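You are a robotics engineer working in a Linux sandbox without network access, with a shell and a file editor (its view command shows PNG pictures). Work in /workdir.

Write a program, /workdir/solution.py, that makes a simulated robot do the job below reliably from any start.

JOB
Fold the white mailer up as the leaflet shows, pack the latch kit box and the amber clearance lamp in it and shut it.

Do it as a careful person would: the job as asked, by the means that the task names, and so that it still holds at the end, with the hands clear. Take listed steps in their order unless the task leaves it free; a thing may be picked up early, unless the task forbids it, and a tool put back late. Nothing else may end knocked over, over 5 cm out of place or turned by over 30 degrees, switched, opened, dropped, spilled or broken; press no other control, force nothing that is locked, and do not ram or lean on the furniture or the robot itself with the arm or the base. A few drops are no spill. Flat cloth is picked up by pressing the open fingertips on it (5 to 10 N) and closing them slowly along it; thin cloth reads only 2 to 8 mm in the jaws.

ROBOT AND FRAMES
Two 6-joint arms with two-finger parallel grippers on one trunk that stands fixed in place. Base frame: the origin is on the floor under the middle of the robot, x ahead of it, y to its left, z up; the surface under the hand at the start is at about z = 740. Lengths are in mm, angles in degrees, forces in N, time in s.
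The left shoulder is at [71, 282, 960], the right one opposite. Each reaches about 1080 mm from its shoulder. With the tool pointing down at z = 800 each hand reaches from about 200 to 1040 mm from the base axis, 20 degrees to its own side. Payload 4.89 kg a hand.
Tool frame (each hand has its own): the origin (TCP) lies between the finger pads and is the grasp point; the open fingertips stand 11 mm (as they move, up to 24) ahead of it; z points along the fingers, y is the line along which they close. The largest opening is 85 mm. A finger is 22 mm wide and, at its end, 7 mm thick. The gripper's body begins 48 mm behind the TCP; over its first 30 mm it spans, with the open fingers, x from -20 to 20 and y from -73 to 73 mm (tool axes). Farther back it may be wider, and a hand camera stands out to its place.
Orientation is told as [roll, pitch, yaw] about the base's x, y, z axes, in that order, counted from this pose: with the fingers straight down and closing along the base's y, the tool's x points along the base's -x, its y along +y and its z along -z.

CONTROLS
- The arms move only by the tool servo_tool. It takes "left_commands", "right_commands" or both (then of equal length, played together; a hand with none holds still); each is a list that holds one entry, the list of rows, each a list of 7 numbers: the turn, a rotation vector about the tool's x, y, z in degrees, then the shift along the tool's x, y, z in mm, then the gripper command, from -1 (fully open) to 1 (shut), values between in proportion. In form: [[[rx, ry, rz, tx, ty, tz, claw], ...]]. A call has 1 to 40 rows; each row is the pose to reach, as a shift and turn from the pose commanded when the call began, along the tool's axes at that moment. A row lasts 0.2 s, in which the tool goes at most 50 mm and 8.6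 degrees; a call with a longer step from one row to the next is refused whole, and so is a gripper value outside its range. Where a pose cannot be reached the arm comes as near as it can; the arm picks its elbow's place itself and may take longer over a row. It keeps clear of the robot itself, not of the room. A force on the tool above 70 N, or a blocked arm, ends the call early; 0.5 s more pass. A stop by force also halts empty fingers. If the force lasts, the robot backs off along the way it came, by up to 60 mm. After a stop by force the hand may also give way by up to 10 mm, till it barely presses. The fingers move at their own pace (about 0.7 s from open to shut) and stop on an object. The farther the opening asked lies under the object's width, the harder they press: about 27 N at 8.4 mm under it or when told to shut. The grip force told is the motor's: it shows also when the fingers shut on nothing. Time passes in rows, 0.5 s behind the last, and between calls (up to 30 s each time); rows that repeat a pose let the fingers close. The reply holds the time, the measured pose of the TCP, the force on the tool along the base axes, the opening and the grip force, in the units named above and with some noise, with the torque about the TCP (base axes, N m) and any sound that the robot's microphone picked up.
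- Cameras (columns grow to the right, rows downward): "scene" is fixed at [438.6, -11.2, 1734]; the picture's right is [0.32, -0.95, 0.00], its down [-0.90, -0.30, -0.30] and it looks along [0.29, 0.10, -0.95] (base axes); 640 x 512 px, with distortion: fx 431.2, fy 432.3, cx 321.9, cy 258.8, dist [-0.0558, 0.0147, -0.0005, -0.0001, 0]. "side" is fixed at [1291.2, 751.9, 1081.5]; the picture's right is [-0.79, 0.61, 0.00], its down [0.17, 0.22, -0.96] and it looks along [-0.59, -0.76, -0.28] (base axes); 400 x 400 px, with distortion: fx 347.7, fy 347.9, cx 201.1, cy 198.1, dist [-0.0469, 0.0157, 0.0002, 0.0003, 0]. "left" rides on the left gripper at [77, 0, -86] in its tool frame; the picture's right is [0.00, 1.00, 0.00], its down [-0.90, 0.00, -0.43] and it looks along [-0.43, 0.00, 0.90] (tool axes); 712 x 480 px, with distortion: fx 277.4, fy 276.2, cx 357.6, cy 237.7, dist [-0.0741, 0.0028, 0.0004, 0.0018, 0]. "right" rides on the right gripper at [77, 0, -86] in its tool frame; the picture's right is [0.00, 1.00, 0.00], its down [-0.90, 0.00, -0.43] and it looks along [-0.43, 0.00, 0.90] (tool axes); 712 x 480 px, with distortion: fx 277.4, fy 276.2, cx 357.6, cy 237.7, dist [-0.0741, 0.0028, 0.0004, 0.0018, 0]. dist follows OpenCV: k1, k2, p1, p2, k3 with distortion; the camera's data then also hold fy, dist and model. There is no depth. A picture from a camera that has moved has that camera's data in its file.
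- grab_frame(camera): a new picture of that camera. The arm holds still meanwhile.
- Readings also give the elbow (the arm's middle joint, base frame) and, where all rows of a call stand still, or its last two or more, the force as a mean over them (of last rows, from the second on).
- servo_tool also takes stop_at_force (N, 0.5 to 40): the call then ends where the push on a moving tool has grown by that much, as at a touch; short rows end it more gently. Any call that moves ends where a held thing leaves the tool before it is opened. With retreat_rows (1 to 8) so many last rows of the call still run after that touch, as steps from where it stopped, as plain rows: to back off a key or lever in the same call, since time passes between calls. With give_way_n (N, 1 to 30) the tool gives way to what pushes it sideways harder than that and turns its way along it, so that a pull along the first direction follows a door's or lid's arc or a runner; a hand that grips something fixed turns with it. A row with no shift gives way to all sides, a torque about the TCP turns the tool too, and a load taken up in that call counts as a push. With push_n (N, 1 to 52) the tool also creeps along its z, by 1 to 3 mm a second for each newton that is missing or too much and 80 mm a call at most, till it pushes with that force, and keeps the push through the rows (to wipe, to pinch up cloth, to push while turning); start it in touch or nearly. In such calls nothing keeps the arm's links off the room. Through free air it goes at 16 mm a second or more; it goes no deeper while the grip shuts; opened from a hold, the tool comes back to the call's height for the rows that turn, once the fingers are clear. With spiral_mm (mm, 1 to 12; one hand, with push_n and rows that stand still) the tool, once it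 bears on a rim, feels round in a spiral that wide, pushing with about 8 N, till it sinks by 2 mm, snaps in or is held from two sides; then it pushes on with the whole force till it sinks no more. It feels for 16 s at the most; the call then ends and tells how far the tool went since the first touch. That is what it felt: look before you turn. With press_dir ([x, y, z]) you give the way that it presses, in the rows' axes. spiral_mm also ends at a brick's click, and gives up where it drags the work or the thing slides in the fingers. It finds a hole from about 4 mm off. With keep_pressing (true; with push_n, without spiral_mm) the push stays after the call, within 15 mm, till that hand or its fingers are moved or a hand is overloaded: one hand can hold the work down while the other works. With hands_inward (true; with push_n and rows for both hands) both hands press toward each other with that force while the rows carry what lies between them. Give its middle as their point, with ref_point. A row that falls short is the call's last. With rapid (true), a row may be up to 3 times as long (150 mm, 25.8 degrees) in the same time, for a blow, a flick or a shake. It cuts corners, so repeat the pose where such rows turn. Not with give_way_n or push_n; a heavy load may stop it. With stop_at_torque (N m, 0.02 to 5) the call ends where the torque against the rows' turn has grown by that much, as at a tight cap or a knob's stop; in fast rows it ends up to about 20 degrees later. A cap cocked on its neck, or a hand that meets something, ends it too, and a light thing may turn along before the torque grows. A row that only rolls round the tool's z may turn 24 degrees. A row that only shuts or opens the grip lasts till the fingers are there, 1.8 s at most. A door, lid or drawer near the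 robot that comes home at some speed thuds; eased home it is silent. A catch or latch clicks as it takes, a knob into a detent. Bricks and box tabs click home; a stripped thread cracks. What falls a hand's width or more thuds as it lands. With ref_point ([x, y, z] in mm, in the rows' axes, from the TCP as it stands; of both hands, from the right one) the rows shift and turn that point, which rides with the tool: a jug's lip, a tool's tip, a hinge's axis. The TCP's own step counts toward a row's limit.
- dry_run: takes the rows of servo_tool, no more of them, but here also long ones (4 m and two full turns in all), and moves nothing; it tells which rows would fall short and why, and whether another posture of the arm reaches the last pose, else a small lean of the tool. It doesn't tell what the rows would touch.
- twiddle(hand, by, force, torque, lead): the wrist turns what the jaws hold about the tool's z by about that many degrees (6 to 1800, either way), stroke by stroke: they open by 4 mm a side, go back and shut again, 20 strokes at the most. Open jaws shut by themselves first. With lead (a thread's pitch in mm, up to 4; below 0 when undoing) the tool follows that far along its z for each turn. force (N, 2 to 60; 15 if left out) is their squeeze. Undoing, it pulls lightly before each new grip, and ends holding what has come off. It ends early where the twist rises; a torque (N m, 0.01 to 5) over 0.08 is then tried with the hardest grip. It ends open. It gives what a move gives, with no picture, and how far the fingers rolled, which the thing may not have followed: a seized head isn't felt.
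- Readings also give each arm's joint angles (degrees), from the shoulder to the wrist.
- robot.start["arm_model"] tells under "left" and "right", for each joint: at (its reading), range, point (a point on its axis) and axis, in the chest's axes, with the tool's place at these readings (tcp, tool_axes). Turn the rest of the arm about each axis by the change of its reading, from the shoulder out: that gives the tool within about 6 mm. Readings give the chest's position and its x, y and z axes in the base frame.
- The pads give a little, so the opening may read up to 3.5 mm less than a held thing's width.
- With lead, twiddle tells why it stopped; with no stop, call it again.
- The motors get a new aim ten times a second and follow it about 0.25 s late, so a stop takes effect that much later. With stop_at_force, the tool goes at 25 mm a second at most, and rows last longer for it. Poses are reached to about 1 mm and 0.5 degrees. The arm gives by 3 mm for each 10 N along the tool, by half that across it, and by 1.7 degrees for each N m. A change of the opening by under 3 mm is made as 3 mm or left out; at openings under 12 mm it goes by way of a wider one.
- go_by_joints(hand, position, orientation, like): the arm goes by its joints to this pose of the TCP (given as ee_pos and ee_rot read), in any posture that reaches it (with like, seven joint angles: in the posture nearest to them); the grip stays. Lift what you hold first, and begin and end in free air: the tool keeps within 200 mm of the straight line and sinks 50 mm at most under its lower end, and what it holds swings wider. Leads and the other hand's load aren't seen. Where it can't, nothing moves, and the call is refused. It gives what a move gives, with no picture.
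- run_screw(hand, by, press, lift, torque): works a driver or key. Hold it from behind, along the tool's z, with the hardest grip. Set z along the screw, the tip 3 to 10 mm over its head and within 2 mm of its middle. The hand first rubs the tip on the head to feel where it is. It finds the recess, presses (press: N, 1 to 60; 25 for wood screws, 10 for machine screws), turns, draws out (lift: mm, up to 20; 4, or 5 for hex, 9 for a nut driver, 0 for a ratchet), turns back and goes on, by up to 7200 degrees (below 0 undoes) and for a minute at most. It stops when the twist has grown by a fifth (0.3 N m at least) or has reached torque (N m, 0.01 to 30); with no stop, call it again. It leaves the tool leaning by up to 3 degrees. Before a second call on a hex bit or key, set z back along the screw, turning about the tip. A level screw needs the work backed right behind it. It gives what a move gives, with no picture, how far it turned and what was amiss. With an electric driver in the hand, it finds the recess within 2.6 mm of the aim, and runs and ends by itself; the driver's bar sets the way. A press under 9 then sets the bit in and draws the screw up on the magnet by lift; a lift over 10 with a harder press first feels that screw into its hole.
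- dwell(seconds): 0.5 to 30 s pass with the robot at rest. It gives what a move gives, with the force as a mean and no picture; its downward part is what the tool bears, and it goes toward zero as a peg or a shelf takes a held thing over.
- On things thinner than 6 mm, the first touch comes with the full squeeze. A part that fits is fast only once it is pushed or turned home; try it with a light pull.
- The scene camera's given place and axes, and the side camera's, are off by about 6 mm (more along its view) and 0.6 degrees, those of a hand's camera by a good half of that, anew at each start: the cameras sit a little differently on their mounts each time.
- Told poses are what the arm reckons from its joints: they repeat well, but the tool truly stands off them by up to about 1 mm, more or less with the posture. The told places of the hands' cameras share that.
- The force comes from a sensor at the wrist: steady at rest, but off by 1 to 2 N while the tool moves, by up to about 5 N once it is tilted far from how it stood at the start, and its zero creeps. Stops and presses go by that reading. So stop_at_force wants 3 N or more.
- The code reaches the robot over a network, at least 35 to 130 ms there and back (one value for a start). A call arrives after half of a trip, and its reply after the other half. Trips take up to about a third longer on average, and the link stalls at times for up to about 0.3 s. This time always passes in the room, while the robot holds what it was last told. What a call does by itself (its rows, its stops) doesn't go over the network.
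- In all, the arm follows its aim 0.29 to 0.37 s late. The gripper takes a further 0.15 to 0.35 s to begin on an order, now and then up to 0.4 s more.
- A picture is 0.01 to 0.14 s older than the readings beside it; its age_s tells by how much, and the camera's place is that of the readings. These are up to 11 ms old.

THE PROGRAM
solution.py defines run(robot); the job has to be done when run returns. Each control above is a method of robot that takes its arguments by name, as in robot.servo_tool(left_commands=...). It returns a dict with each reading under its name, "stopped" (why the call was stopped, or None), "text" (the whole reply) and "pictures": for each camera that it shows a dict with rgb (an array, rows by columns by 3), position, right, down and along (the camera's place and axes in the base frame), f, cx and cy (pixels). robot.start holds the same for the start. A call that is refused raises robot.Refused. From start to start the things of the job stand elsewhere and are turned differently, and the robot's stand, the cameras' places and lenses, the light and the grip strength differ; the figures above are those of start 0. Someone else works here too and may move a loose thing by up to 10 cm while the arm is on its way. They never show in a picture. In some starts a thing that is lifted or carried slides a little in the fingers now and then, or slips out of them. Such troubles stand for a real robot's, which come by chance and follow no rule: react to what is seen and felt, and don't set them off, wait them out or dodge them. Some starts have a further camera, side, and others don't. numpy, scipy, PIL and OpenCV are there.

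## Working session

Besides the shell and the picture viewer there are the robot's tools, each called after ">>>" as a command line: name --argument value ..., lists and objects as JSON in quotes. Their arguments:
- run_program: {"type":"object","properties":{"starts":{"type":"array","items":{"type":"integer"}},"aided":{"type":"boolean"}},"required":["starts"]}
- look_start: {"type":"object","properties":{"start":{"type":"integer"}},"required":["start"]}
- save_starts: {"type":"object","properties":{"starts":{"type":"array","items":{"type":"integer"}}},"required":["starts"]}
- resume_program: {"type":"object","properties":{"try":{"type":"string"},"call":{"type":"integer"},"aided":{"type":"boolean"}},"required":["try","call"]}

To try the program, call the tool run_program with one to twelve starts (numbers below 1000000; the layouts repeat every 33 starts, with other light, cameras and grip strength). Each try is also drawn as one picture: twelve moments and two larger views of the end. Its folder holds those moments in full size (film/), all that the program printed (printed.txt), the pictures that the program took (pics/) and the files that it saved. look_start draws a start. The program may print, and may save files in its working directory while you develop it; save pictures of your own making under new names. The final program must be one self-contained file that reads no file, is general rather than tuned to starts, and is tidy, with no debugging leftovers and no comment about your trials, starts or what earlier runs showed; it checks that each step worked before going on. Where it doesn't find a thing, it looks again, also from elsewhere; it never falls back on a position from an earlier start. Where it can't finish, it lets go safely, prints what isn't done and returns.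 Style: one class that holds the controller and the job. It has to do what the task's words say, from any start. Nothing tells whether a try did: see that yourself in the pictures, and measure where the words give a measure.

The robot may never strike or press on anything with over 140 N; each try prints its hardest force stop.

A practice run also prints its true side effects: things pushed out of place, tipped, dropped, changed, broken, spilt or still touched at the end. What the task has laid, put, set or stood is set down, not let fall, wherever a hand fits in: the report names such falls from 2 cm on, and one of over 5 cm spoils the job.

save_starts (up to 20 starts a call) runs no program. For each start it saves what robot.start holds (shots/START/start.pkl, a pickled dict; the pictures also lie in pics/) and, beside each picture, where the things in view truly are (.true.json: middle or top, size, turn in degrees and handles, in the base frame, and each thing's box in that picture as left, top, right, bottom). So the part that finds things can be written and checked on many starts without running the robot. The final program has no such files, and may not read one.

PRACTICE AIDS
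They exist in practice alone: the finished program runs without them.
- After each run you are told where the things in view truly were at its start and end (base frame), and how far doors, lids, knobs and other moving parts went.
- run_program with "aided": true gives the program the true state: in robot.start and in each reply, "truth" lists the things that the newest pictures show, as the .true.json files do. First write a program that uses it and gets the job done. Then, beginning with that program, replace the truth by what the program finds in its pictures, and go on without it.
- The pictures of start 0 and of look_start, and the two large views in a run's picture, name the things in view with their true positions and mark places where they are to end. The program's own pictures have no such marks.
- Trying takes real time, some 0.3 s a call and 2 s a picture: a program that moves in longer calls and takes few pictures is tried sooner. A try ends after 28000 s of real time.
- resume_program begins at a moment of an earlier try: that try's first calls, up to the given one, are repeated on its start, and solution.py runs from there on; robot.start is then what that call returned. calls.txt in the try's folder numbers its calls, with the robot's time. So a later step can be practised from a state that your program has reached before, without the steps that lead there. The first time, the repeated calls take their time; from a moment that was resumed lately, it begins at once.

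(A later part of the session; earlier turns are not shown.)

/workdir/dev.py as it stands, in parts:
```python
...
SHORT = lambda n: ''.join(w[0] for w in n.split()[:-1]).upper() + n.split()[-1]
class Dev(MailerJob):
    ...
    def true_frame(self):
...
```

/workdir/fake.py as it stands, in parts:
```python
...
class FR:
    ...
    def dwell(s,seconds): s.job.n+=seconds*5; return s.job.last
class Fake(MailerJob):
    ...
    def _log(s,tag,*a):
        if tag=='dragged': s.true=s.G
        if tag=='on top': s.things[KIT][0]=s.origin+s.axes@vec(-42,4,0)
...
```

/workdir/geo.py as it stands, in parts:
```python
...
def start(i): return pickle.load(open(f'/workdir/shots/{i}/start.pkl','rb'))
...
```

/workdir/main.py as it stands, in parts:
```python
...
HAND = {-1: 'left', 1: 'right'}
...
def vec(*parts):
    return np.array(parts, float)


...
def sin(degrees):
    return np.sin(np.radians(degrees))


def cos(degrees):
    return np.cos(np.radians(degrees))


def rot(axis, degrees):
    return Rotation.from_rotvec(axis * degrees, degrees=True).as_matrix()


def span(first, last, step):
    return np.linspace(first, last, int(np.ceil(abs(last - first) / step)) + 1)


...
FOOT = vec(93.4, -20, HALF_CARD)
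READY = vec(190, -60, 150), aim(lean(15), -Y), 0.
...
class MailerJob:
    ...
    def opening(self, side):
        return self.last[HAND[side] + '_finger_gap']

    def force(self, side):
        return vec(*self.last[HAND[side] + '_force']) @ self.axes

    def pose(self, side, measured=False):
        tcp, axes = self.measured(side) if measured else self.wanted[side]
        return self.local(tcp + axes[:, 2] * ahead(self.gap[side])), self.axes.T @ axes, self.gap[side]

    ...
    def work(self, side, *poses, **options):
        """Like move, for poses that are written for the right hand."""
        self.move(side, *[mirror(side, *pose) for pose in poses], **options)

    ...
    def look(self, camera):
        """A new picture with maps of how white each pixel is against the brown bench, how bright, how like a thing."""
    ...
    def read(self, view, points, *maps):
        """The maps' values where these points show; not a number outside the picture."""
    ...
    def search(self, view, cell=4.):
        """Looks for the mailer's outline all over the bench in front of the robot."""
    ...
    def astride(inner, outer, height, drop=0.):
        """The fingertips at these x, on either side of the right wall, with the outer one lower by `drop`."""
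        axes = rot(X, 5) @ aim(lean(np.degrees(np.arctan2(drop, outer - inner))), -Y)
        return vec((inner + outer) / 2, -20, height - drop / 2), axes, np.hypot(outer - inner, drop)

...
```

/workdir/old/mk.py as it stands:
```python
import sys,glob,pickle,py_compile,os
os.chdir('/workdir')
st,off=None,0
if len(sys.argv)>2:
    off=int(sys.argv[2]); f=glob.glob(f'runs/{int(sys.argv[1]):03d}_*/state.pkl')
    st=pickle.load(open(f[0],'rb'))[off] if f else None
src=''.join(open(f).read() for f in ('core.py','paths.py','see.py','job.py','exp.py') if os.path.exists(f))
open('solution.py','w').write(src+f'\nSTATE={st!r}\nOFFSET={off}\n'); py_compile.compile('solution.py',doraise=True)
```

View /workdir/v/a.png

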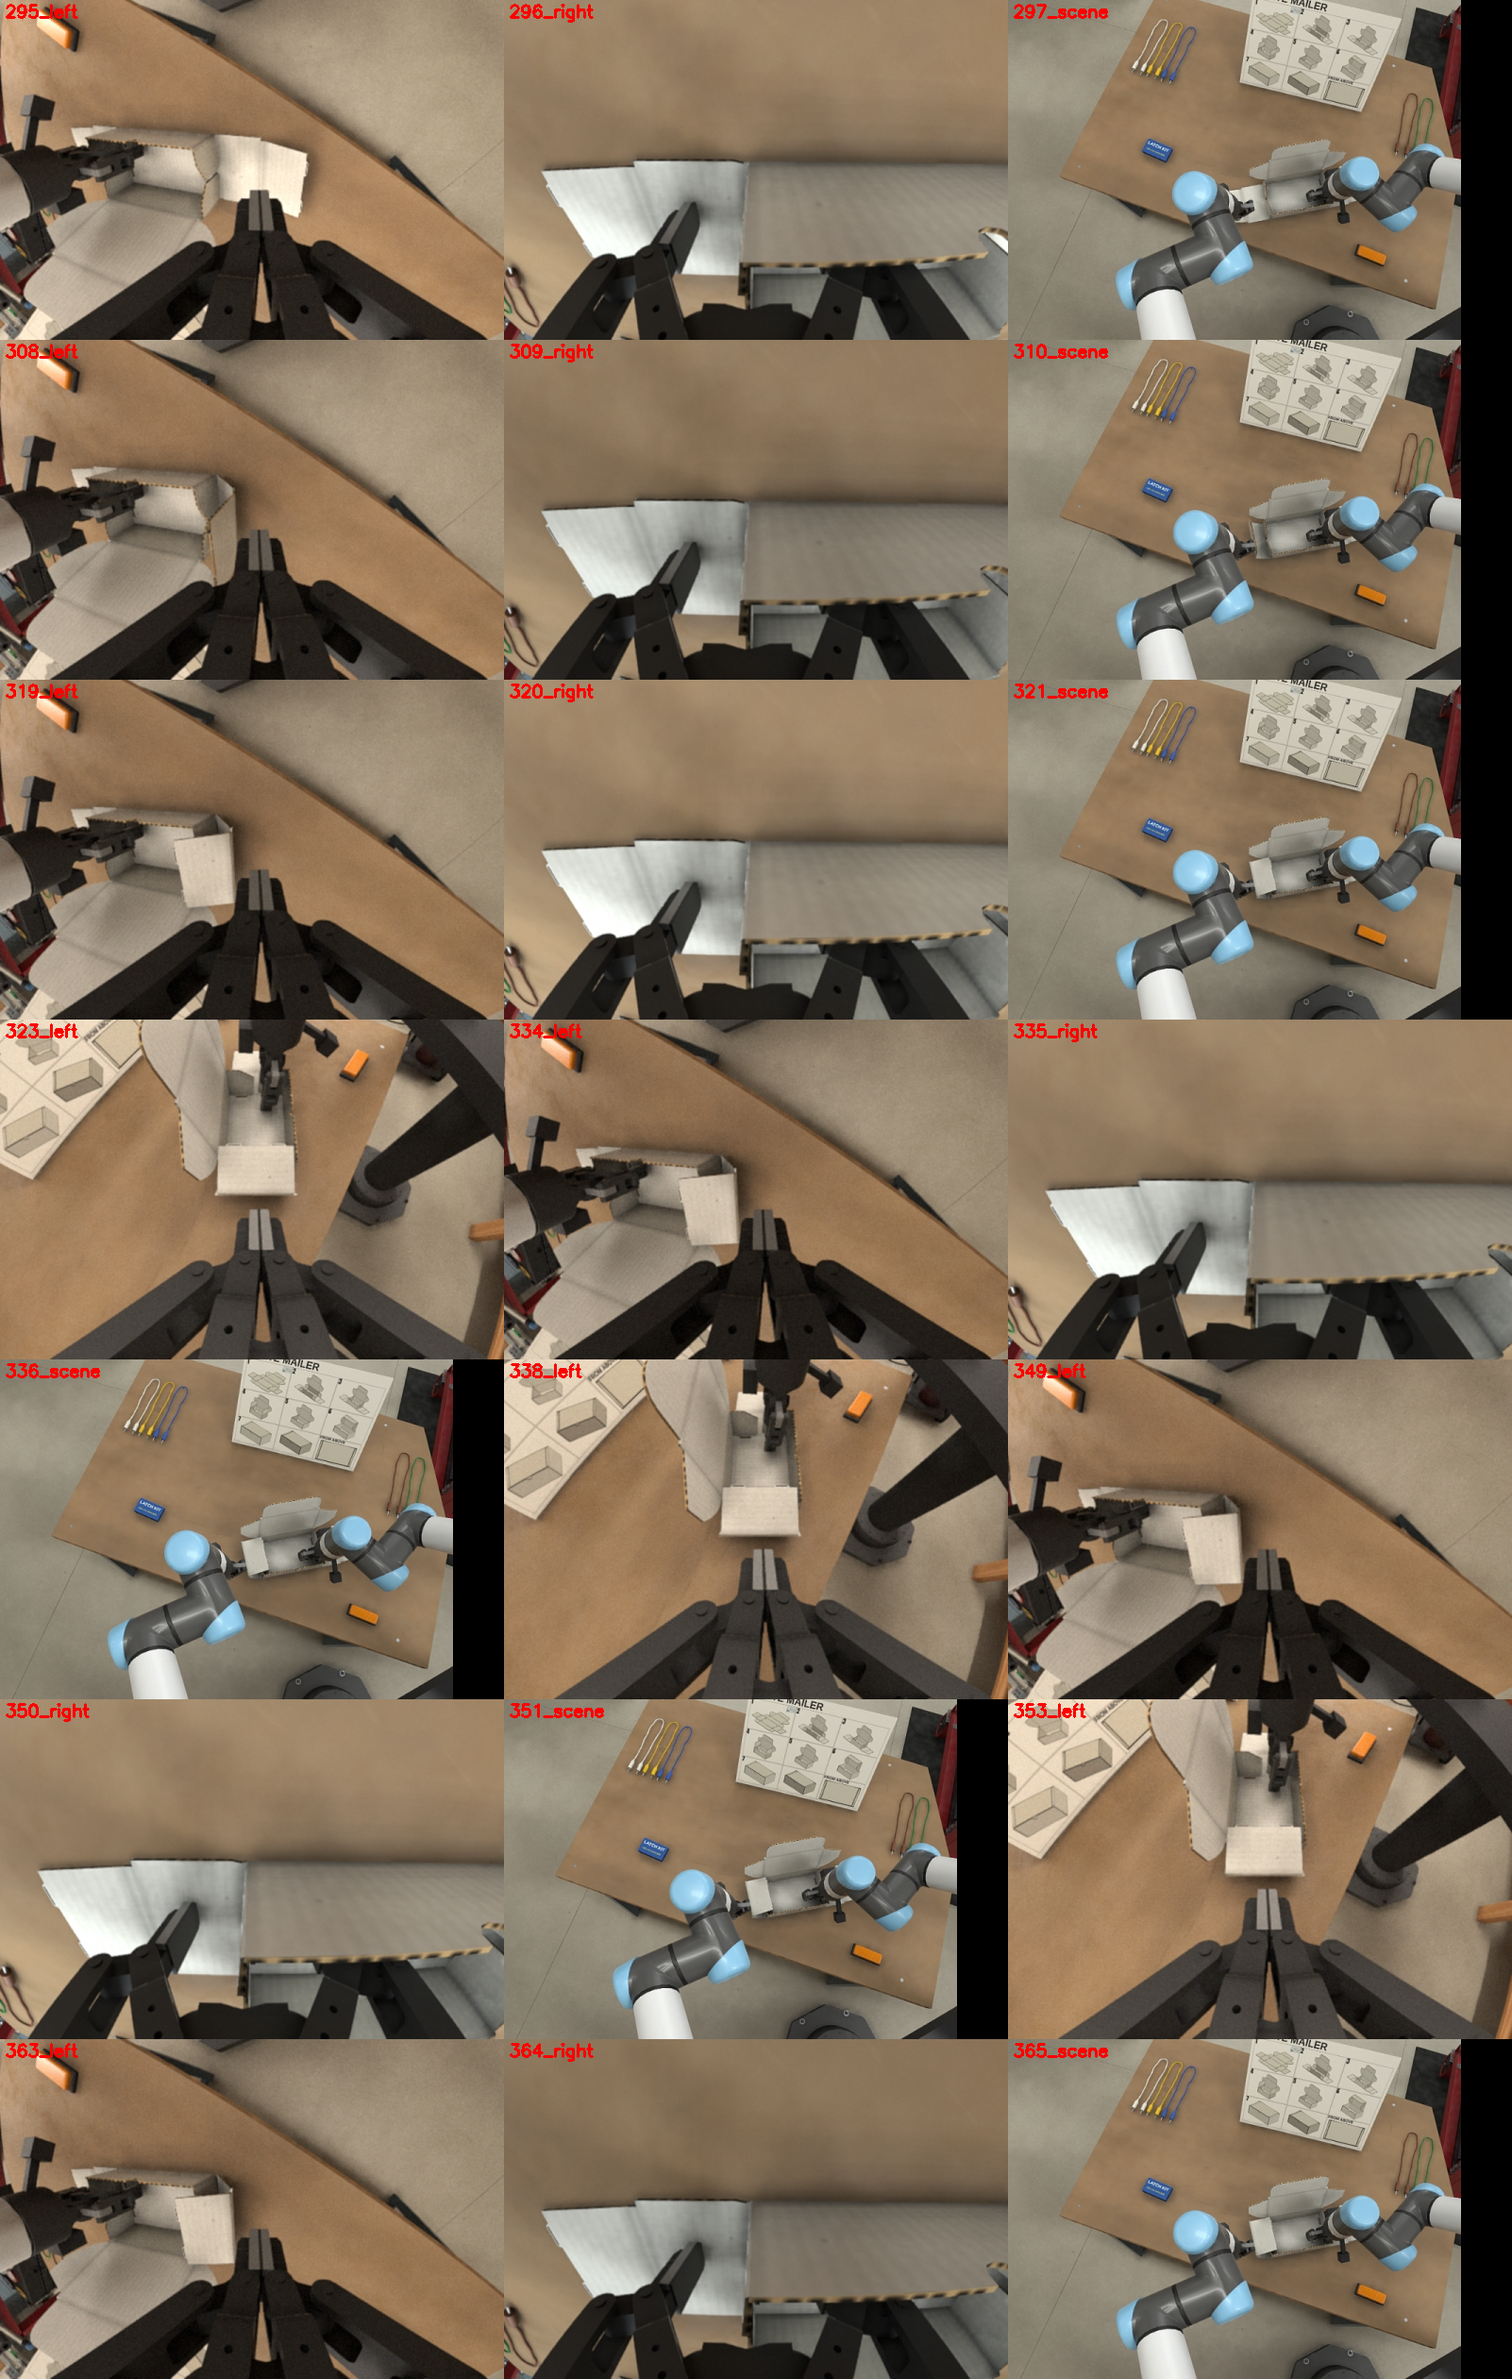

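```bash
cd /workdir && cat > st2.py <<'E'
import glob,re
for f in sorted(glob.glob('runs/0[6-9]*/dev.txt')):
    L=open(f).read().splitlines(); step=None; out=''
    for l in L:
        if l.startswith('=='):
            if out: print(f[5:-8],out)
            step=l[3:].split(' #')[0]; out=''
        if step and step.startswith('lock'):
            h=step.split()[2][0]
            if l.startswith(('   shut','   home')):
                m=re.search(' '+h+r' \[(.*?)\] F\[(.*?)\] g(\S+)',l); out+=f" {l.split()[0][0]}[{' '.join(m[1].split())}|{' '.join(m[2].split())}|{m[3]}]"
            if 'scan' in l: out+=' <'+l.split(':')[1].split()[0]+' '+' '.join(re.findall(h.upper()+r'(?:Iwall|Wtop)=\d+',l))+'>'
            if 'FAILED' in l: out+=' FAIL'
            if 'heard' in l: out+=' c%d'%l.count('click')
E
python3 st2.py | cut -c1-260 | tail -70
```

```text
061_start10  s[-90.4 -20.5 30.9|-0.9 -2.3 -1.9|9.2] c2 h[-85.8 -20.1 65.6|1.1 -4.6 23.|0.0] <87.0 >
061_start10  s[91. -20.1 31.3|2.7 1.1 -1.4|9.2] h[85.1 -19.4 66.4|2.5 -4.9 37.5|0.0] s[91. -20.2 30.2|2.7 0.7 -3.7|9.6] h[82.2 -19.8 62.5|-5.2 -4.4 37.2|0.0] s[93.8 -19.4 29.5|8. 0.9 -0.4|9.2] h[91.3 -20.4 42.9|15.3 -0.1 -0.6|13.6] <39.8 RIwall=66 RWtop=52> <4
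061_start11  s[-90.9 -20.2 31.1|-1.7 -1.3 -1.8|9.1] c2 h[-85.4 -19.8 65.5|-0.2 -3.5 24.8|0.0] <92.0 >
061_start11  s[88.2 -20.2 32.|-4.5 1. -1.7|17.9] h[84.1 -19.7 64.9|0.8 -3.2 34.7|0.0] s[88.1 -18.5 37.1|-2.8 1.7 10.7|82.4] h[85.9 -20.1 63.8|6.6 -4.9 39.6|10.4] s[87.1 -18.4 36.1|-2.2 3. 9.6|81.9] h[85.7 -20.4 63.9|9.2 -6.4 40.|9.6] <49.7 RIwall=44 RWtop=54> 
061_start12  s[-89.9 -20.8 30.8|0.3 0.5 -3.1|9.3] c2 h[-85.4 -20.4 65.1|-0.3 -3.5 23.8|0.0] <87.0 >
061_start12  s[91.8 -19. 33.1|5.4 2.2 4.8|53.9] h[84.6 -19.9 66.|1.4 -3.1 36.9|0.0] s[90.2 -20.2 31.6|1.3 1.6 2.5|51.1] h[85.1 -19.6 59.2|2.2 -3.6 34.3|0.0] s[90.3 -20.2 31.7|-0.3 1.5 0.4|2.8] h[85.3 -18.3 52.9|0.6 1.7 25.8|0.0] <9.9 RIwall=44 RWtop=53> <9.9 R
061_start13  s[-89.2 -20.1 30.9|0.1 1.9 -3.1|9.2] h[-84.2 -19.4 66.5|1.3 -4.5 36.4|0.0] s[-89.3 -20.3 30.8|-0.3 1.7 -3.1|9.2] h[-84.7 -19.2 66.7|2.3 -3. 34.3|0.0] s[-89.6 -20.6 31.|0. 1.9 -2.9|9.2] h[-84.3 -19.9 66.6|1.5 -6.6 34.8|0.0] <92.0 LIwall=109 LWtop=6
061_start14  s[-90.8 -20.1 31.3|-3. 0.9 -3.7|9.5] c2 h[-84.9 -19.7 63.9|1.1 -2.6 21.7|0.0] <92.0 >
061_start14  s[89.7 -20.4 31.3|-1.4 2.1 -1.6|9.5] h[85.4 -19.9 67.9|5.2 -5.4 37.4|0.0] s[89.8 -19.5 30.7|-1.3 0.3 -2.6|9.5] c2 h[84.3 -20. 63.9|0. -4.3 25.1|0.0] <87.0 >
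061_start15  s[-89.1 -20.5 31.4|-0.2 0.1 -1.8|9.2] c2 h[-84.8 -20.3 66.|1.2 -4. 25.8|0.0] <92.0 >
061_start15  s[90.8 -20. 30.9|3.5 -0.4 -1.|9.7] c2 h[85.4 -19.5 63.9|0.8 -3.8 24.4|0.0] <87.0 >
061_start17  s[-90.3 -19.5 31.4|-2.9 -1.7 -2.7|9.6] c2 h[-84.6 -18.9 63.2|5.3 -3.1 24.1|0.0] <89.5 >
061_start17  s[91.3 -20.5 31.3|3.9 1.3 -1.6|9.6] c2 h[84.8 -20.7 64.6|-0.1 -3.4 22.8|0.0] <87.0 >
061_start9  s[-90.3 -20.3 30.6|-1.2 -1.9 -2.7|9.2] c2 h[-84.8 -20. 63.3|2.9 -6.3 23.|0.0] <87.0 >
061_start9  s[88.6 -20.3 31.5|-3.1 0.7 -1.1|17.6] h[84.1 -20.2 66.8|1.4 -5.9 34.|0.0] s[90.2 -19.6 32.7|0.1 -0.2 3.3|42.4] h[84.8 -19.3 59.5|3.1 -4.5 35.3|0.0] s[91.4 -20.2 30.9|4.9 -1.4 -0.1|3.1] h[85.4 -19.2 54.8|1.6 -2.7 27.|0.0] <9.9 RIwall=46 RWtop=55> <9
062_start11  s[88.2 -20.2 32.4|-5.2 0.8 -0.9|17.6] h[83.8 -19.9 64.9|-0.7 -4.4 35.2|0.0] s[87.9 -19.1 36.6|-2.3 2.5 9.5|82.4] h[85.7 -20.2 64.2|8.7 -3.2 41.7|9.1] s[88.7 -20.6 30.6|0.1 0.3 -0.3|0.0] h[83.5 -18.8 60.|3.8 -1.2 33.6|0.0] <29.8 RIwall=41 RWtop=49>
063_start11  s[90.7 -20.4 14.5|3.7 -1.2 2.1|9.1] <87.0 RWtop=78> c2 h[84.5 -20.1 63.7|1.6 -3.9 22.3|0.0] <87.0 >
064_start11  <49.7 RIwall=31 RWtop=56> <49.7 RIwall=31 RWtop=56> FAIL <49.7 RIwall=54 RWtop=43> <49.7 RIwall=54 RWtop=43> FAIL <47.2 RIwall=62 RWtop=43> <49.7 RIwall=62 RWtop=43> FAIL <49.7 RIwall=62 RWtop=43> <49.7 RIwall=62 RWtop=43> FAIL
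065_start11  <49.7 RIwall=31 RWtop=55> <49.7 RIwall=31 RWtop=55> FAIL s[91.7 -19.9 14.2|5.5 -0.2 3.2|9.1] <87.0 RWtop=80> FAIL c2 s[90.8 -20.3 13.3|3.6 -0.3 -1.1|9.6] <87.0 RWtop=82> h[85.1 -20. 64.7|0.6 -1.6 23.5|0.0] <87.0 >
066_start12  s[-90. -21. 13.9|2.1 -0.4 -2.3|9.3] <87.0 LIwall=102 LWtop=77> c2 h[-85.3 -19.9 65.1|0.9 -2.8 25.1|0.0] <87.0 >
066_start12  s[91.3 -19.5 12.9|4. 0.5 3.2|9.6] <87.0 RWtop=79> c2 h[84.7 -20.6 64.1|0.4 -3.9 23.5|0.0] <87.0 >
066_start13  s[-91. -21.2 13.7|-2.4 3.3 -0.5|9.2] <92.0 LIwall=102 LWtop=77> c2 h[-85. -20. 63.7|1.7 -3.7 23.|0.0] <89.5 >
066_start13  s[91.3 -20.6 13.5|2.2 -0.9 1.6|9.2] <87.0 RWtop=78> c2 h[85.3 -20.2 65.6|-0.4 -1.8 23.5|0.0] <87.0 >
066_start18  s[-90.6 -19.3 14.|-0.3 -1.9 -1.5|9.2] <87.0 LWtop=77> c2 h[-84.9 -20.4 63.8|2.4 -5.4 25.2|0.0] <87.0 >
066_start18  s[91.6 -20.3 13.4|3.4 -0.2 0.8|9.5] <87.0 RWtop=78> c2 h[84.4 -20.6 64.3|1.1 -2.4 23.2|0.0] <87.0 >
066_start19  s[-91.7 -20.3 13.3|-3. 0. 2.7|9.4] <87.0 LWtop=77> c2 h[-82. -20. 61.|8.4 -3.1 22.7|0.0] <87.0 >
066_start19  s[91.1 -21. 13.9|2.6 2.1 1.9|9.4] <87.0 RWtop=77> c2 h[85. -20.4 66.4|1.2 -3.5 24.9|0.0] <87.0 >
066_start21  s[-90.6 -21.2 13.7|0.8 -0.8 -0.1|9.1] <87.0 LIwall=102 LWtop=77> c2 h[-84.6 -20.6 63.2|2.8 -5.1 24.2|0.0] <92.0 >
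066_start21  s[91.5 -20.3 14.1|7. -0.6 1.3|9.1] <87.0 RWtop=79> c2 h[84.7 -20.2 64.4|1.5 -3.8 24.3|0.0] <87.0 >
066_start24  s[-90.4 -20.4 13.2|1.8 -3. 0.2|9.1] <92.0 LWtop=77> c2 h[-84. -20.4 63.7|4.8 -4. 26.2|0.0] <92.0 >
066_start24  s[91.3 -20.4 12.9|3.7 1.7 0.8|9.1] <87.0 RWtop=79> c2 h[85.7 -20.1 65.2|1.9 -3.1 23.5|0.0] <89.5 >
066_start25  s[-91.1 -20.2 14.2|-2.5 -1.5 1.7|9.4] <92.0 LWtop=78> c2 h[-84.9 -20.5 64.2|2.4 -4.8 23.9|0.0] <87.0 >
066_start25  s[90.5 -20.7 14.|1.1 0.5 -0.1|9.4] <87.0 RWtop=77> c2 h[85.6 -19.7 65.3|0.5 -4.6 23.4|0.0] <87.0 >
066_start9  s[-91.2 -21.4 13.9|-3.7 -1.4 4.1|9.2] <87.0 LIwall=101 LWtop=78> c2 h[-85.4 -20.4 64.6|-1.8 -4.9 24.5|0.0] <87.0 >
066_start9  s[90.7 -20. 12.9|2.4 0.6 0.3|9.6] <87.0 RWtop=77> c2 h[84.8 -20.7 65.6|0.3 -3.5 23.7|0.0] <87.0 >
069_start1023  s[-90.2 -21.3 13.3|1.7 -0.1 -1.|9.3] <92.0 LIwall=102 LWtop=77> c2 h[-86. -20.1 65.5|0.9 -4.2 22.7|0.0] <92.0 >
069_start1023  s[90.6 -20.1 14.9|3.4 -1.7 1.9|9.3] <89.5 RWtop=78> c2 h[84.8 -19.6 63.7|-4. -1.9 23.|0.0] <89.5 >
069_start1058  s[-91.3 -21.3 13.5|-1.9 -0.1 2.4|9.2] <89.5 LWtop=78> c2 h[-87.1 -19.7 65.8|2.1 -4.2 26.1|0.0] <89.5 >
069_start1058  s[90.9 -19.8 14.|2.4 0.7 -0.5|9.2] <87.0 RWtop=78> c2 h[85.6 -20.9 65.2|1. -3.2 23.9|0.0] <87.0 >
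069_start1093  s[-90.7 -20.5 13.1|-0.3 -2.4 -2.9|9.2] <92.0 LWtop=77> c2 h[-86.2 -20.4 65.1|0.9 -4.8 23.|0.0] <89.5 >
069_start1093  s[91.4 -19.6 13.2|3.5 0.3 0.8|9.5] <87.0 RWtop=79> c2 h[86.3 -20.1 65.6|1.5 -3.6 24.3|0.0] <87.0 >
069_start1127  s[-90.3 -20.3 13.8|-1.6 0.6 0.|9.2] <92.0 LIwall=104 LWtop=76> c2 h[-85.8 -20.3 65.7|1.3 -5. 23.3|0.0] <92.0 >
069_start1127  c2 s[91.7 -20.2 13.8|2.7 -0.6 -0.1|9.2] <87.0 RWtop=80> h[85.3 -20.4 65.|-0.5 -3.3 23.3|0.0] <87.0 >
069_start1161  s[-89.8 -20.4 13.7|-0.8 -0.8 -0.4|9.6] <87.0 LIwall=101 LWtop=78> c2 h[-86.9 -19.9 65.2|1. -4.5 22.7|0.0] <89.5 >
069_start1161  s[92.3 -20.3 13.7|9.3 0.4 3.2|9.2] <87.0 RWtop=78> c2 h[86. -20.2 65.4|0.9 -3.3 23.4|0.0] <87.0 >
069_start1196  s[-90.1 -21.3 12.9|1.9 -1.5 -1.5|9.2] <87.0 LIwall=102 LWtop=77> c2 h[-85.7 -20.5 65.5|1.1 -3.9 22.9|0.0] <87.0 >
069_start1196  s[91.8 -19.9 14.5|6.4 1. 3.1|9.2] <87.0 RWtop=79> c2 h[86.2 -20.5 65.7|3.7 -3.2 25.8|0.0] <87.0 >
069_start1231  s[-90. -21.6 13.7|0.2 0.7 0.3|9.1] <92.0 LIwall=102 LWtop=77> c2 h[-87.2 -20.4 65.8|0.8 -4.3 23.2|0.0] <92.0 >
069_start1231  s[91.6 -20.6 14.3|5.1 0.1 3.|9.1] <87.0 RWtop=77> c2 h[85.4 -20. 64.4|-0. -2.7 22.9|0.0] <87.0 >
069_start1269  s[-90.3 -20. 13.8|-1.8 1.1 -0.6|9.2] <87.0 LIwall=100 LWtop=80> c2 h[-86.6 -20.8 65.1|1.6 -3.2 23.7|0.0] <87.0 >
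069_start1269  c2 s[91.3 -20.8 14.|2.3 0.3 -0.3|9.2] <87.0 RWtop=80> h[86.1 -20.1 65.9|0.9 -2.5 22.3|0.0] <87.0 >
069_start511  s[-90.7 -21.1 14.|-3.5 0.8 -0.1|9.2] <92.0 LWtop=77> c2 h[-87.4 -20.2 65.6|0.6 -3.4 23.4|0.0] <92.0 >
069_start511  s[90.3 -19.9 13.8|1. 1.6 -0.2|9.2] <87.0 RWtop=76> c2 h[86.1 -19. 65.8|1. -1.8 22.7|0.0] <87.0 >
069_start60  s[-90.6 -20.2 14.1|-1.4 -0.2 -1.5|9.3] <89.5 LIwall=102 LWtop=77> c2 h[-86.4 -19.9 65.3|1.7 -4.2 23.4|0.0] <89.5 >
069_start60  s[91.9 -20.5 12.8|3.4 0.9 0.9|9.3] <87.0 RWtop=78> c2 h[85.6 -20.2 65.4|1.5 -3.8 24.1|0.0] <87.0 >
080_start5089  s[-90. -20.8 13.|-1.3 -1.8 0.3|9.2] <92.0 LIwall=109 LWtop=70> h[-87.6 -19.4 64.6|-1.6 -6.6 35.|0.0] <49.7 LIwall=58 LWtop=57> <49.7 LIwall=58 LWtop=57> FAIL s[-90.4 -20. 14.1|-1.6 -2.5 0.4|9.2] <89.5 LIwall=102 LWtop=77> c2 h[-84.6 -19.6 63.|4.
080_start5227  s[-90.6 -20.6 13.8|-2.5 -1.2 2.2|9.2] <92.0 LIwall=102 LWtop=78> c2 h[-86.3 -20.6 65.3|0.8 -5.5 23.5|0.0] <92.0 >
```

```bash
cd /workdir && cat > x_see.py <<'E'


def run(robot):
    import sys
    j = Dev(robot)
    for c in ('scene', 'side', 'left', 'right'):
        try: j.look(c)
        except robot.Refused: pass
    t = j.true_frame(); j.origin, j.yaw = vec(t[0], t[1], 740), t[2]
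    print(t, ' '.join(f"{SHORT(n)}={t['now']:.1f}" for n, t in sorted(j.T.items()) if 'now' in t))
    j._log('start')
    print(j.pose(-1, True)[1].round(3).tolist(), robot.start['text'][:300])
E
python3 mk.py x=x_see.py
```

```text
(no output)
```

>>> resume_program --try "079_start5089" --call 282 --aided true

```text
start 5089: the program ran to its end; ended at 568 s after 4 calls; force stops 0; side effects: ml box is still touched; ml box right side is still touched; ml box left side is still touched; ml box left inner is still touched; picture: runs/086_start5089/film.png
truly, at the start (base frame, mm): white mailer middle [740.0, 164.0, 741.0], turned -124.0 degrees; latch kit box middle [979.0, 327.0, 749.0], turned -140.0 degrees; white mailer inside top [744.0, 162.0, 743.0], turned -124.0 degrees; amber clearance lamp middle [540.0, -88.0, 749.0], turned -98.0 degrees; white mailer right inner wall middle [633.0, 2.0, 741.0], turned to 0.0 degrees (shut 90.0, open 0.0); white mailer right wall top middle [652.0, 31.0, 741.0], turned to 0.0 degrees (shut 90.0, open 0.0); white mailer right outer wall middle [671.0, 60.0, 741.0], turned to -0.0 degrees (shut 90.0, open 0.0); white mailer right front ear middle [607.0, 116.0, 741.0], turned to -0.0 degrees (shut 90.0, open 0.0); white mailer right back ear middle [747.0, 23.0, 741.0], turned to 0.0 degrees (shut 90.0, open 0.0); white mailer right lid wing middle [823.0, -17.0, 741.0], turned to 0.0 degrees (shut 90.0, open 0.0); brown bullet plug middle [656.0, -372.0, 746.0], turned 45.0 degrees; brown bullet plug middle [634.0, -395.0, 746.0], turned 45.0 degrees; white mailer front wall middle [669.0, 211.0, 741.0], turned to 0.0 degrees (shut 90.0, open 0.0); green bullet plug middle [617.0, -411.0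, 746.0], turned 45.0 degrees; white mailer left front ear middle [733.0, 305.0, 741.0], turned to -0.0 degrees (shut 90.0, open 0.0); white mailer back wall middle [812.0, 117.0, 741.0], turned to -0.0 degrees (shut 90.0, open 0.0)
truly, at the end (base frame, mm): white mailer middle [661.0, 2.0, 742.0], turned -105.0 degrees; latch kit box middle [979.0, 327.0, 749.0], turned -140.0 degrees; amber clearance lamp middle [406.0, -113.0, 749.0], turned -139.0 degrees; white mailer left front ear middle [653.0, 97.0, 773.0], turned to 89.6 degrees (shut 90.0, open 0.0); white mailer right front ear middle [607.0, -78.0, 773.0], turned to 86.3 degrees (shut 90.0, open 0.0); white mailer left inner wall middle [683.0, 86.0, 776.0], turned to 111.1 degrees (shut 90.0, open 0.0); white mailer left outer wall middle [685.0, 92.0, 774.0], turned to 90.0 degrees (shut 90.0, open 0.0); white mailer left wall top middle [684.0, 89.0, 806.0], turned to 69.0 degrees (shut 90.0, open 0.0); white mailer right outer wall middle [629.0, -119.0, 741.0], turned to 0.1 degrees (shut 90.0, open 0.0); white mailer right back ear middle [666.0, -93.0, 771.0], turned to 89.2 degrees (shut 90.0, open 0.0); white mailer right wall top middle [620.0, -152.0, 741.0], turned to 0.5 degrees (shut 90.0, open 0.0); white mailer front wall middle [607.0, 16.0, 773.0], turned to 87.4 degrees (shut 90.0, open 0.0); white mailer right inner wall middle [611.0, -186.0, 742.0], turned to -0.0 degrees (shut 90.0, open 0.0); white mailer back wall middle [712.0, -12.0, 773.0], turned to 91.1 degrees (shut 90.0, open 0.0); white mailer left lid wing middle [748.0, 87.0, 857.0], turned to 1.2 degrees (shut 90.0, open 0.0); white mailer right lid wing middle [694.0, -116.0, 856.0], turned to 1.3 degrees (shut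 90.0, open 0.0)
truly, parts that move: white mailer right inner wall turns from 90 (shut) to 0 (open) degrees: 0 at the start, 0 to 0 on the way, -0 at the end; white mailer right wall top turns from 90 (shut) to 0 (open) degrees: 0 at the start, 0 to 0.5 on the way, 0.5 at the end; white mailer right outer wall turns from 90 (shut) to 0 (open) degrees: -0 at the start, -0 to 2.5 on the way, 0.1 at the end; white mailer right front ear turns from 90 (shut) to 0 (open) degrees: -0 at the start, -33 to 145.7 on the way, 86.3 at the end; white mailer right back ear turns from 90 (shut) to 0 (open) degrees: 0 at the start, -68.5 to 150.6 on the way, 89.2 at the end; white mailer right lid wing turns from 90 (shut) to 0 (open) degrees: 0 at the start, 0 to 1.7 on the way, 1.3 at the end; white mailer front wall turns from 90 (shut) to 0 (open) degrees: 0 at the start, 0 to 149.8 on the way, 87.4 at the end; white mailer left front ear turns from 90 (shut) to 0 (open) degrees: -0 at the start, -33 to 144.1 on the way, 89.6 at the end
[ 660.8    2.  -104.8] Bwall=91.1 Fwall=87.4 LBear=89.6 LFear=89.6 LIwall=111.1 LOwall=90.0 LWtop=69.0 Lwing=1.2 RBear=89.2 RFear=86.3 RIwall=-0.0 ROwall=0.1 RWtop=0.5
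   start l [-90.7 -20.8  12.6] F[ 2.2 -0.6 -2.5] g9.2 r [ 90.  -17.4   3.4] F[ 2.1 -1.6 26.2] g73.6 
[[0.003, -1.0, -0.0], [-0.996, -0.003, 0.085], [-0.085, 0.0, -0.996]] clock: 567.2
left_ee_pos: [662.0, 95.5, 776.8]
left_ee_rot: [0.0, -4.9, -14.7]
left_force: [-1.1, -2.0, -2.5]
left_mean force: [-0.45, -1.77, -1.98]
left_ft_torque: [0.1, -0.25, -0.05]
left_finger_gap: 9.2
left_grasp_force: 22.0
left_joint angles: [17.1, 40.0, 0.0, 94.9, 139.8, 90.3, 2.5]
left_elbow
```

```bash
cd /workdir && cat > x_lock.py <<'E'


def setup(robot, gaps):
    import sys
    sys.stdout = open('dev.txt', 'w', buffering=1)
    j = Dev(robot)
    j.gap = gaps
    for c in ('scene', 'left', 'right'): j.look(c)
    t = j.true_frame(); j.origin, j.yaw = vec(t[0], t[1], 740), t[2]
    return j


def say(j, tag, side=-1, cams=('left', 'right')):
    j.T = {}
    for c in cams: j.look(c)
    h = HAND[side]
    a = [j.T.get(n, {}).get('now', np.nan) for n in (f'{h} outer wall', f'{h} wall top', f'{h} inner wall', f'{h} front ear', f'{h} back ear', 'front wall', 'back wall')]
    o, t, i = a[:3]
    x = 93.4 + 62.9 * cos(o) + 6.9 * cos(o + t) + 64.7 * cos(o + t + i)
    z = 1.4 + 62.9 * sin(o) + 6.9 * sin(o + t) + 64.7 * sin(o + t + i)
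    print(f'{tag:10s} tab {x:.2f} {z:.2f}', vec(*a), j.pose(side, True)[0], j.force(side), j.opening(side), 'clicks', j.clicks)


def run(robot):
    j = setup(robot, {-1: 0., 1: 70.})
    s = -1
    say(j, 'pinched')
    j.work(s, j.astride(90, 90, 12), j.astride(78, 102, 12), hold=2)
    say(j, 'opened')
    for x in (80, 82, 83, 84, 85, 86, 87, 86, 85, 84, 83, 82, 80):
        j.work(s, j.astride(x, x + 24, 12), step=0.5, hold=1)
        say(j, f'at {x}')
    j.work(s, j.astride(78, 102, 100))
    say(j, 'lifted')
E
python3 mk.py x=x_lock.py
```

```text
(no output)
```

>>> resume_program --try "079_start5089" --call 282 --aided true

```text
start 5089: the program ran to its end; ended at 594 s after 50 calls; force stops 0; side effects: ml box is still touched; ml box right side is still touched; picture: runs/087_start5089/film.png
truly, at the start (base frame, mm): white mailer middle [740.0, 164.0, 741.0], turned -124.0 degrees; latch kit box middle [979.0, 327.0, 749.0], turned -140.0 degrees; white mailer inside top [744.0, 162.0, 743.0], turned -124.0 degrees; amber clearance lamp middle [540.0, -88.0, 749.0], turned -98.0 degrees; white mailer right inner wall middle [633.0, 2.0, 741.0], turned to 0.0 degrees (shut 90.0, open 0.0); white mailer right wall top middle [652.0, 31.0, 741.0], turned to 0.0 degrees (shut 90.0, open 0.0); white mailer right outer wall middle [671.0, 60.0, 741.0], turned to -0.0 degrees (shut 90.0, open 0.0); white mailer right front ear middle [607.0, 116.0, 741.0], turned to -0.0 degrees (shut 90.0, open 0.0); white mailer right back ear middle [747.0, 23.0, 741.0], turned to 0.0 degrees (shut 90.0, open 0.0); white mailer right lid wing middle [823.0, -17.0, 741.0], turned to 0.0 degrees (shut 90.0, open 0.0); brown bullet plug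 middle [656.0, -372.0, 746.0], turned 45.0 degrees; brown bullet plug middle [634.0, -395.0, 746.0], turned 45.0 degrees; white mailer front wall middle [669.0, 211.0, 741.0], turned to 0.0 degrees (shut 90.0, open 0.0); green bullet plug middle [617.0, -411.0, 746.0], turned 45.0 degrees; white mailer left front ear middle [733.0, 305.0, 741.0], turned to -0.0 degrees (shut 90.0, open 0.0); white mailer back wall middle [812.0, 117.0, 741.0], turned to -0.0 degrees (shut 90.0, open 0.0)
truly, at the end (base frame, mm): white mailer middle [661.0, 3.0, 741.0], turned -105.0 degrees; latch kit box middle [979.0, 327.0, 749.0], turned -140.0 degrees; white mailer inside top [665.0, 1.0, 743.0], turned -105.0 degrees; amber clearance lamp middle [406.0, -113.0, 749.0], turned -139.0 degrees; white mailer right front ear middle [607.0, -78.0, 773.0], turned to 86.2 degrees (shut 90.0, open 0.0); white mailer right outer wall middle [629.0, -118.0, 741.0], turned to -0.0 degrees (shut 90.0, open 0.0); white mailer right back ear middle [666.0, -92.0, 771.0], turned to 89.1 degrees (shut 90.0, open 0.0); white mailer left inner wall middle [687.0, 102.0, 809.0], turned to 65.5 degrees (shut 90.0, open 0.0); white mailer right wall top middle [620.0, -152.0, 741.0], turned to 0.5 degrees (shut 90.0, open 0.0); white mailer left wall top middle [695.0, 130.0, 794.0], turned to 42.0 degrees (shut 90.0, open 0.0); white mailer left lid wing middle [749.0, 88.0, 856.0], turned to 1.2 degrees (shut 90.0, open 0.0); white mailer left front ear middle [654.0, 99.0, 773.0], turned to 85.5 degrees (shut 90.0, open 0.0); white mailer front wall middle [607.0, 17.0, 773.0], turned to 87.4 degrees (shut 90.0, open 0.0); white mailer left outer wall middle [690.0, 112.0, 766.0], turned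 to 51.4 degrees (shut 90.0, open 0.0); white mailer left back ear middle [713.0, 83.0, 771.0], turned to 88.1 degrees (shut 90.0, open 0.0); white mailer right inner wall middle [611.0, -185.0, 742.0], turned to -0.0 degrees (shut 90.0, open 0.0)
truly, parts that move: white mailer right inner wall turns from 90 (shut) to 0 (open) degrees: 0 at the start, 0 to 0 on the way, -0 at the end; white mailer right wall top turns from 90 (shut) to 0 (open) degrees: 0 at the start, 0 to 0.5 on the way, 0.5 at the end; white mailer right outer wall turns from 90 (shut) to 0 (open) degrees: -0 at the start, -0 to 0.1 on the way, -0 at the end; white mailer right front ear turns from 90 (shut) to 0 (open) degrees: -0 at the start, -0 to 86.3 on the way, 86.2 at the end; white mailer right back ear turns from 90 (shut) to 0 (open) degrees: 0 at the start, 0 to 89.2 on the way, 89.1 at the end; white mailer right lid wing turns from 90 (shut) to 0 (open) degrees: 0 at the start, 0 to 1.3 on the way, 1.3 at the end; white mailer front wall turns from 90 (shut) to 0 (open) degrees: 0 at the start, 0 to 87.4 on the way, 87.4 at the end; white mailer left front ear turns from 90 (shut) to 0 (open) degrees: -0 at the start, -0 to 89.6 on the way, 85.5 at the end
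```

```bash
cd /workdir && cat $(ls -d runs/* | tail -1)/dev.txt
```

```text
pinched    tab 87.07 2.07 [ 90.   69.  111.1  89.6  89.6  87.4  91.1] [-90.7 -20.8  12.9] [ 2.2 -0.6 -2.5] 9.2 clicks 0
opened     tab 76.90 3.15 [ 89.4  68.  103.   89.4  89.5  87.4  91.1] [-90.1 -20.1  12.7] [1.3 0.2 0.3] 24.4 clicks 0
at 80      tab 79.69 2.70 [ 89.6  68.  105.5  89.5   nan  87.4  91.1] [-92.6 -20.5  12.9] [ 1.5 -0.5 -0.6] 24.4 clicks 0
at 82      tab 81.45 2.41 [ 89.7  68.7 106.4  89.5   nan  87.4  91.1] [-93.9 -20.3  12.4] [ 1.3  0.3 -0.3] 24.4 clicks 0
at 83      tab 83.00 2.21 [ 89.8  69.2 107.3  89.5   nan  87.4  91.1] [-95.  -19.5  12.2] [ 1.3 -0.5  0. ] 24.4 clicks 0
at 84      tab 84.46 2.11 [ 89.8  69.4 108.4  89.5   nan  87.4  91.1] [-96.3 -19.7  12.2] [ 1.3  0.  -0.5] 24.4 clicks 0
at 85      tab 84.91 2.07 [ 89.9  69.4 108.8  89.5   nan  87.4  91.1] [-96.8 -19.8  12.3] [ 2.4  0.4 -1.1] 24.4 clicks 0
at 86      tab 86.95 2.04 [ 90.   69.3 110.7  89.6   nan  87.4  91.1] [-98.3 -19.8  12.7] [ 2.5  0.4 -0.7] 24.4 clicks 0
at 87      tab 86.95 2.04 [ 90.   69.3 110.7  89.6   nan  87.4  91.1] [-98.5 -19.9  12.7] [ 3.6  1.3 -1.2] 24.8 clicks 0
at 86      tab 86.95 2.04 [ 90.   69.3 110.7  89.6   nan  87.4  91.1] [-98.2 -20.1  13. ] [ 1.8  1.  -0.2] 24.4 clicks 0
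at 85      tab 85.83 2.08 [ 90.   69.  110.   89.5   nan  87.4  91.1] [-97.4 -20.   12.8] [ 1.5  1.5 -0.4] 24.4 clicks 0
at 84      tab 84.15 2.19 [ 89.8  68.8 108.7  89.5   nan  87.4  91.1] [-96.  -20.1  12.4] [0.9 0.6 0.7] 24.4 clicks 0
at 83      tab 83.70 2.22 [ 89.8  68.7 108.4  89.5   nan  87.4  91.1] [-95.6 -19.7  12.6] [ 0.8 -0.3 -0.2] 24.4 clicks 0
at 82      tab 81.25 2.49 [ 89.7  68.1 106.8  89.5   nan  87.4  91.1] [-93.8 -19.7  12.9] [ 0.6 -0.7  0.5] 24.4 clicks 0
at 80      tab 79.15 2.85 [ 89.5  67.5 105.5  89.4   nan  87.4  91.1] [-91.9 -19.8  12.2] [ 0.6 -0.   0.5] 24.4 clicks 0
lifted     tab 71.87 80.74 [51.4 42.  65.5 85.5 88.1 87.4 91. ] [-90.1 -20.4 100.6] [ 0.2  0.4 -0.6] 24.4 clicks 0
```

```bash
cd /workdir && python3 - <<'E'
s=open('x_lock.py').read()
s=s[:s.index('def run(robot)')]
open('x_base.py','w').write(s)
open('x_lock.py','w').write(s+'''def run(robot):
    j = setup(robot, {-1: 0., 1: 70.})
    side = s = -1
    j.work(s, j.astride(90, 90, 12), j.astride(78, 102, 12), hold=2)
    j.work(s, j.astride(78, 102, 100), READY)
    say(j, 'sprung')
    tip, axes, gap = j.astride(50, 97, 66, 10)
    turns = [rot(Y, 90 - angle) for angle in span(50 - 8, 90, 6)]
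    path = [(FOOT + turn @ (tip - FOOT), turn @ axes, gap) for turn in turns]
    tip, axes, _ = path[0]
    j.work(side, (tip - 90 * axes[:, 2], axes, gap))
    j.work(side, path[0], step=8, hold=1)
    j.work(side, *path, step=8, hold=1)
    say(j, 'up')
    for way in ((70, 97, 70, 14), (82, 97, 70, 14), (82, 97, 66, 14), (82, 97, 64, 14), (82, 97, 62, 14), (82, 97, 60, 14)):
        j.work(side, j.astride(*way), step=3, hold=2)
        say(j, str(way))
    j.last = robot.dwell(seconds=4)
    for way in ((70, 97, 66, 12), (50, 97, 60, 6), (50, 97, 46), (60, 96, 36), (66, 96, 12), (75, 96, 12), (81, 95.5, 13), (90, 90, 14), (78, 102, 12), (78, 102, 100)):
        j.work(side, j.astride(*way), step=3, hold=4)
        say(j, str(way))
''')
E
python3 mk.py x=x_lock.py
```

```text
(no output)
```

>>> resume_program --try "079_start5089" --call 282 --aided true

```text
start 5089: the program ran to its end; ended at 627 s after 61 calls; force stops 0; side effects: ml box is still touched; ml box right side is still touched; picture: runs/088_start5089/film.png
truly, at the start (base frame, mm): white mailer middle [740.0, 164.0, 741.0], turned -124.0 degrees; latch kit box middle [979.0, 327.0, 749.0], turned -140.0 degrees; white mailer inside top [744.0, 162.0, 743.0], turned -124.0 degrees; amber clearance lamp middle [540.0, -88.0, 749.0], turned -98.0 degrees; white mailer right inner wall middle [633.0, 2.0, 741.0], turned to 0.0 degrees (shut 90.0, open 0.0); white mailer right wall top middle [652.0, 31.0, 741.0], turned to 0.0 degrees (shut 90.0, open 0.0); white mailer right outer wall middle [671.0, 60.0, 741.0], turned to -0.0 degrees (shut 90.0, open 0.0); white mailer right front ear middle [607.0, 116.0, 741.0], turned to -0.0 degrees (shut 90.0, open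 0.0); white mailer right back ear middle [747.0, 23.0, 741.0], turned to 0.0 degrees (shut 90.0, open 0.0); white mailer right lid wing middle [823.0, -17.0, 741.0], turned to 0.0 degrees (shut 90.0, open 0.0); brown bullet plug middle [656.0, -372.0, 746.0], turned 45.0 degrees; brown bullet plug middle [634.0, -395.0, 746.0], turned 45.0 degrees; white mailer front wall middle [669.0, 211.0, 741.0], turned to 0.0 degrees (shut 90.0, open 0.0); green bullet plug middle [617.0, -411.0, 746.0], turned 45.0 degrees; white mailer left front ear middle [733.0, 305.0, 741.0], turned to -0.0 degrees (shut 90.0, open 0.0); white mailer back wall middle [812.0, 117.0, 741.0], turned to -0.0 degrees (shut 90.0, open 0.0)
truly, at the end (base frame, mm): white mailer middle [661.0, 3.0, 741.0], turned -105.0 degrees; latch kit box middle [979.0, 327.0, 749.0], turned -140.0 degrees; white mailer inside top [665.0, 2.0, 743.0], turned -105.0 degrees; amber clearance lamp middle [406.0, -113.0, 749.0], turned -139.0 degrees; white mailer right front ear middle [607.0, -78.0, 773.0], turned to 86.2 degrees (shut 90.0, open 0.0); white mailer right outer wall middle [629.0, -118.0, 741.0], turned to -0.0 degrees (shut 90.0, open 0.0); white mailer right back ear middle [666.0, -92.0, 771.0], turned to 89.1 degrees (shut 90.0, open 0.0); white mailer left inner wall middle [687.0, 102.0, 809.0], turned to 64.5 degrees (shut 90.0, open 0.0); white mailer right wall top middle [620.0, -152.0, 741.0], turned to 0.5 degrees (shut 90.0, open 0.0); white mailer left wall top middle [695.0, 130.0, 794.0], turned to 42.0 degrees (shut 90.0, open 0.0); white mailer left lid wing middle [749.0, 88.0, 856.0], turned to 1.1 degrees (shut 90.0, open 0.0); white mailer left front ear middle [654.0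, 99.0, 773.0], turned to 85.5 degrees (shut 90.0, open 0.0); white mailer front wall middle [607.0, 17.0, 773.0], turned to 86.9 degrees (shut 90.0, open 0.0); white mailer left outer wall middle [690.0, 112.0, 766.0], turned to 51.5 degrees (shut 90.0, open 0.0); white mailer right inner wall middle [611.0, -185.0, 742.0], turned to -0.0 degrees (shut 90.0, open 0.0); white mailer left back ear middle [713.0, 83.0, 771.0], turned to 88.1 degrees (shut 90.0, open 0.0)
truly, parts that move: white mailer right inner wall turns from 90 (shut) to 0 (open) degrees: 0 at the start, 0 to 0 on the way, -0 at the end; white mailer right wall top turns from 90 (shut) to 0 (open) degrees: 0 at the start, 0 to 0.5 on the way, 0.5 at the end; white mailer right outer wall turns from 90 (shut) to 0 (open) degrees: -0 at the start, -0 to 0.1 on the way, -0 at the end; white mailer right front ear turns from 90 (shut) to 0 (open) degrees: -0 at the start, -0 to 86.3 on the way, 86.2 at the end; white mailer right back ear turns from 90 (shut) to 0 (open) degrees: 0 at the start, 0 to 89.2 on the way, 89.1 at the end; white mailer right lid wing turns from 90 (shut) to 0 (open) degrees: 0 at the start, 0 to 1.3 on the way, 1.2 at the end; white mailer front wall turns from 90 (shut) to 0 (open) degrees: 0 at the start, 0 to 87.4 on the way, 86.9 at the end; white mailer left front ear turns from 90 (shut) to 0 (open) degrees: -0 at the start, -0 to 89.6 on the way, 85.5 at the end
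```

```bash
cd /workdir && cat $(ls -d runs/* | tail -1)/dev.txt
```

```text
sprung     tab nan nan [ nan 41.9 60.7  nan  nan 87.4 91.1] [-189.8  -60.3  151.1] [0.1 0.1 0. ] 0.0 clicks 0
up         tab 28.12 58.68 [87.4 41.8 60.5 89.2 89.3 87.  91.1] [-74.2 -19.5  61.5] [-0.9  1.2  0.4] 48.5 clicks 0
(70, 97, 70, 14) tab 28.91 59.70 [86.6 41.8 60.4 89.1 89.3 87.  91. ] [-84.2 -19.8  63.2] [-0.6  0.7  0.8] 30.3 clicks 0
(82, 97, 70, 14) tab 29.21 60.15 [86.3 41.7 60.4 89.  89.3 87.  91. ] [-90.3 -19.8  63.6] [-0.5  0.4  1. ] 20.4 clicks 0
(82, 97, 66, 14) tab 30.15 51.57 [86.7 45.6 63.6 89.1 89.3 87.  91. ] [-89.6 -20.   59.7] [-0.6 -1.3  4. ] 20.7 clicks 0
(82, 97, 64, 14) tab 33.92 41.22 [86.3 50.7 68.3 89.  89.3 87.  91. ] [-90.1 -20.   57.7] [-0.6 -1.9  2.7] 20.7 clicks 0
(82, 97, 62, 14) tab 37.85 34.28 [85.8 54.2 72.  89.  89.3 87.  91. ] [-90.4 -19.8  56.1] [-0.5  0.4  3.6] 20.7 clicks 0
(82, 97, 60, 14) tab 41.94 28.82 [85.2 57.1 75.3 88.9 89.2 87.   nan] [-90.4 -19.8  54.6] [-0.4  0.6  4.1] 20.7 clicks 0
(70, 97, 66, 12) tab 29.30 59.22 [86.3 42.2 60.7 89.  89.3 87.  91. ] [-84.5 -19.8  60.8] [-0.8 -0.5 -0.3] 30.7 clicks 0
(50, 97, 60, 6) tab 28.81 54.46 [87.4 43.4 62.6 89.2 89.4 87.  91. ] [-74.4 -19.9  57.6] [-1.2 -0.2 -0.9] 47.4 clicks 0
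(50, 97, 46) tab 34.18 36.65 [88.2 49.6 72.1 89.3 89.4 87.   nan] [-73.9 -20.4  46.3] [-0.5  0.3  0.3] 47.7 clicks 0
(60, 96, 36) tab 45.23 19.98 [89.3 56.9 81.9 89.4 89.5 87.  91. ] [-78.2 -19.6  36.8] [-0.5  0.2  0.8] 35.9 clicks 0
(66, 96, 12) tab 64.03 7.64 [88.6 64.4 94.5 89.3  nan 87.  91. ] [-81.6 -19.9  12.8] [0.3 0.2 1. ] 30.3 clicks 0
(75, 96, 12) tab 73.34 4.17 [ 89.1  66.3 101.4  89.4   nan  87.   91. ] [-85.4 -20.2  12.5] [0.3 0.3 0.1] 20.7 clicks 0
(81, 95.5, 13) tab 80.54 2.74 [ 89.7  66.6 107.6  89.5   nan  87.   91. ] [-88.6 -20.1  13.3] [ 1.4  0.8 -0.6] 14.4 clicks 0
(90, 90, 14) tab 87.00 2.16 [ 90.1  68.1 111.9  89.6  89.6  86.9  91. ] [-91.1 -20.4  13.4] [-1.6 -0.8  0.2] 9.2 clicks 0
(78, 102, 12) tab 76.50 3.33 [ 89.4  67.1 103.5  89.4  89.5  86.9  91. ] [-89.9 -20.   12.9] [1.5 1.1 0.8] 24.1 clicks 0
(78, 102, 100) tab 72.15 81.75 [51.5 42.  64.5 85.5 88.1 86.9 91. ] [-90.2 -20.1 100.7] [-0.1  0.7 -0.1] 24.1 clicks 0
```

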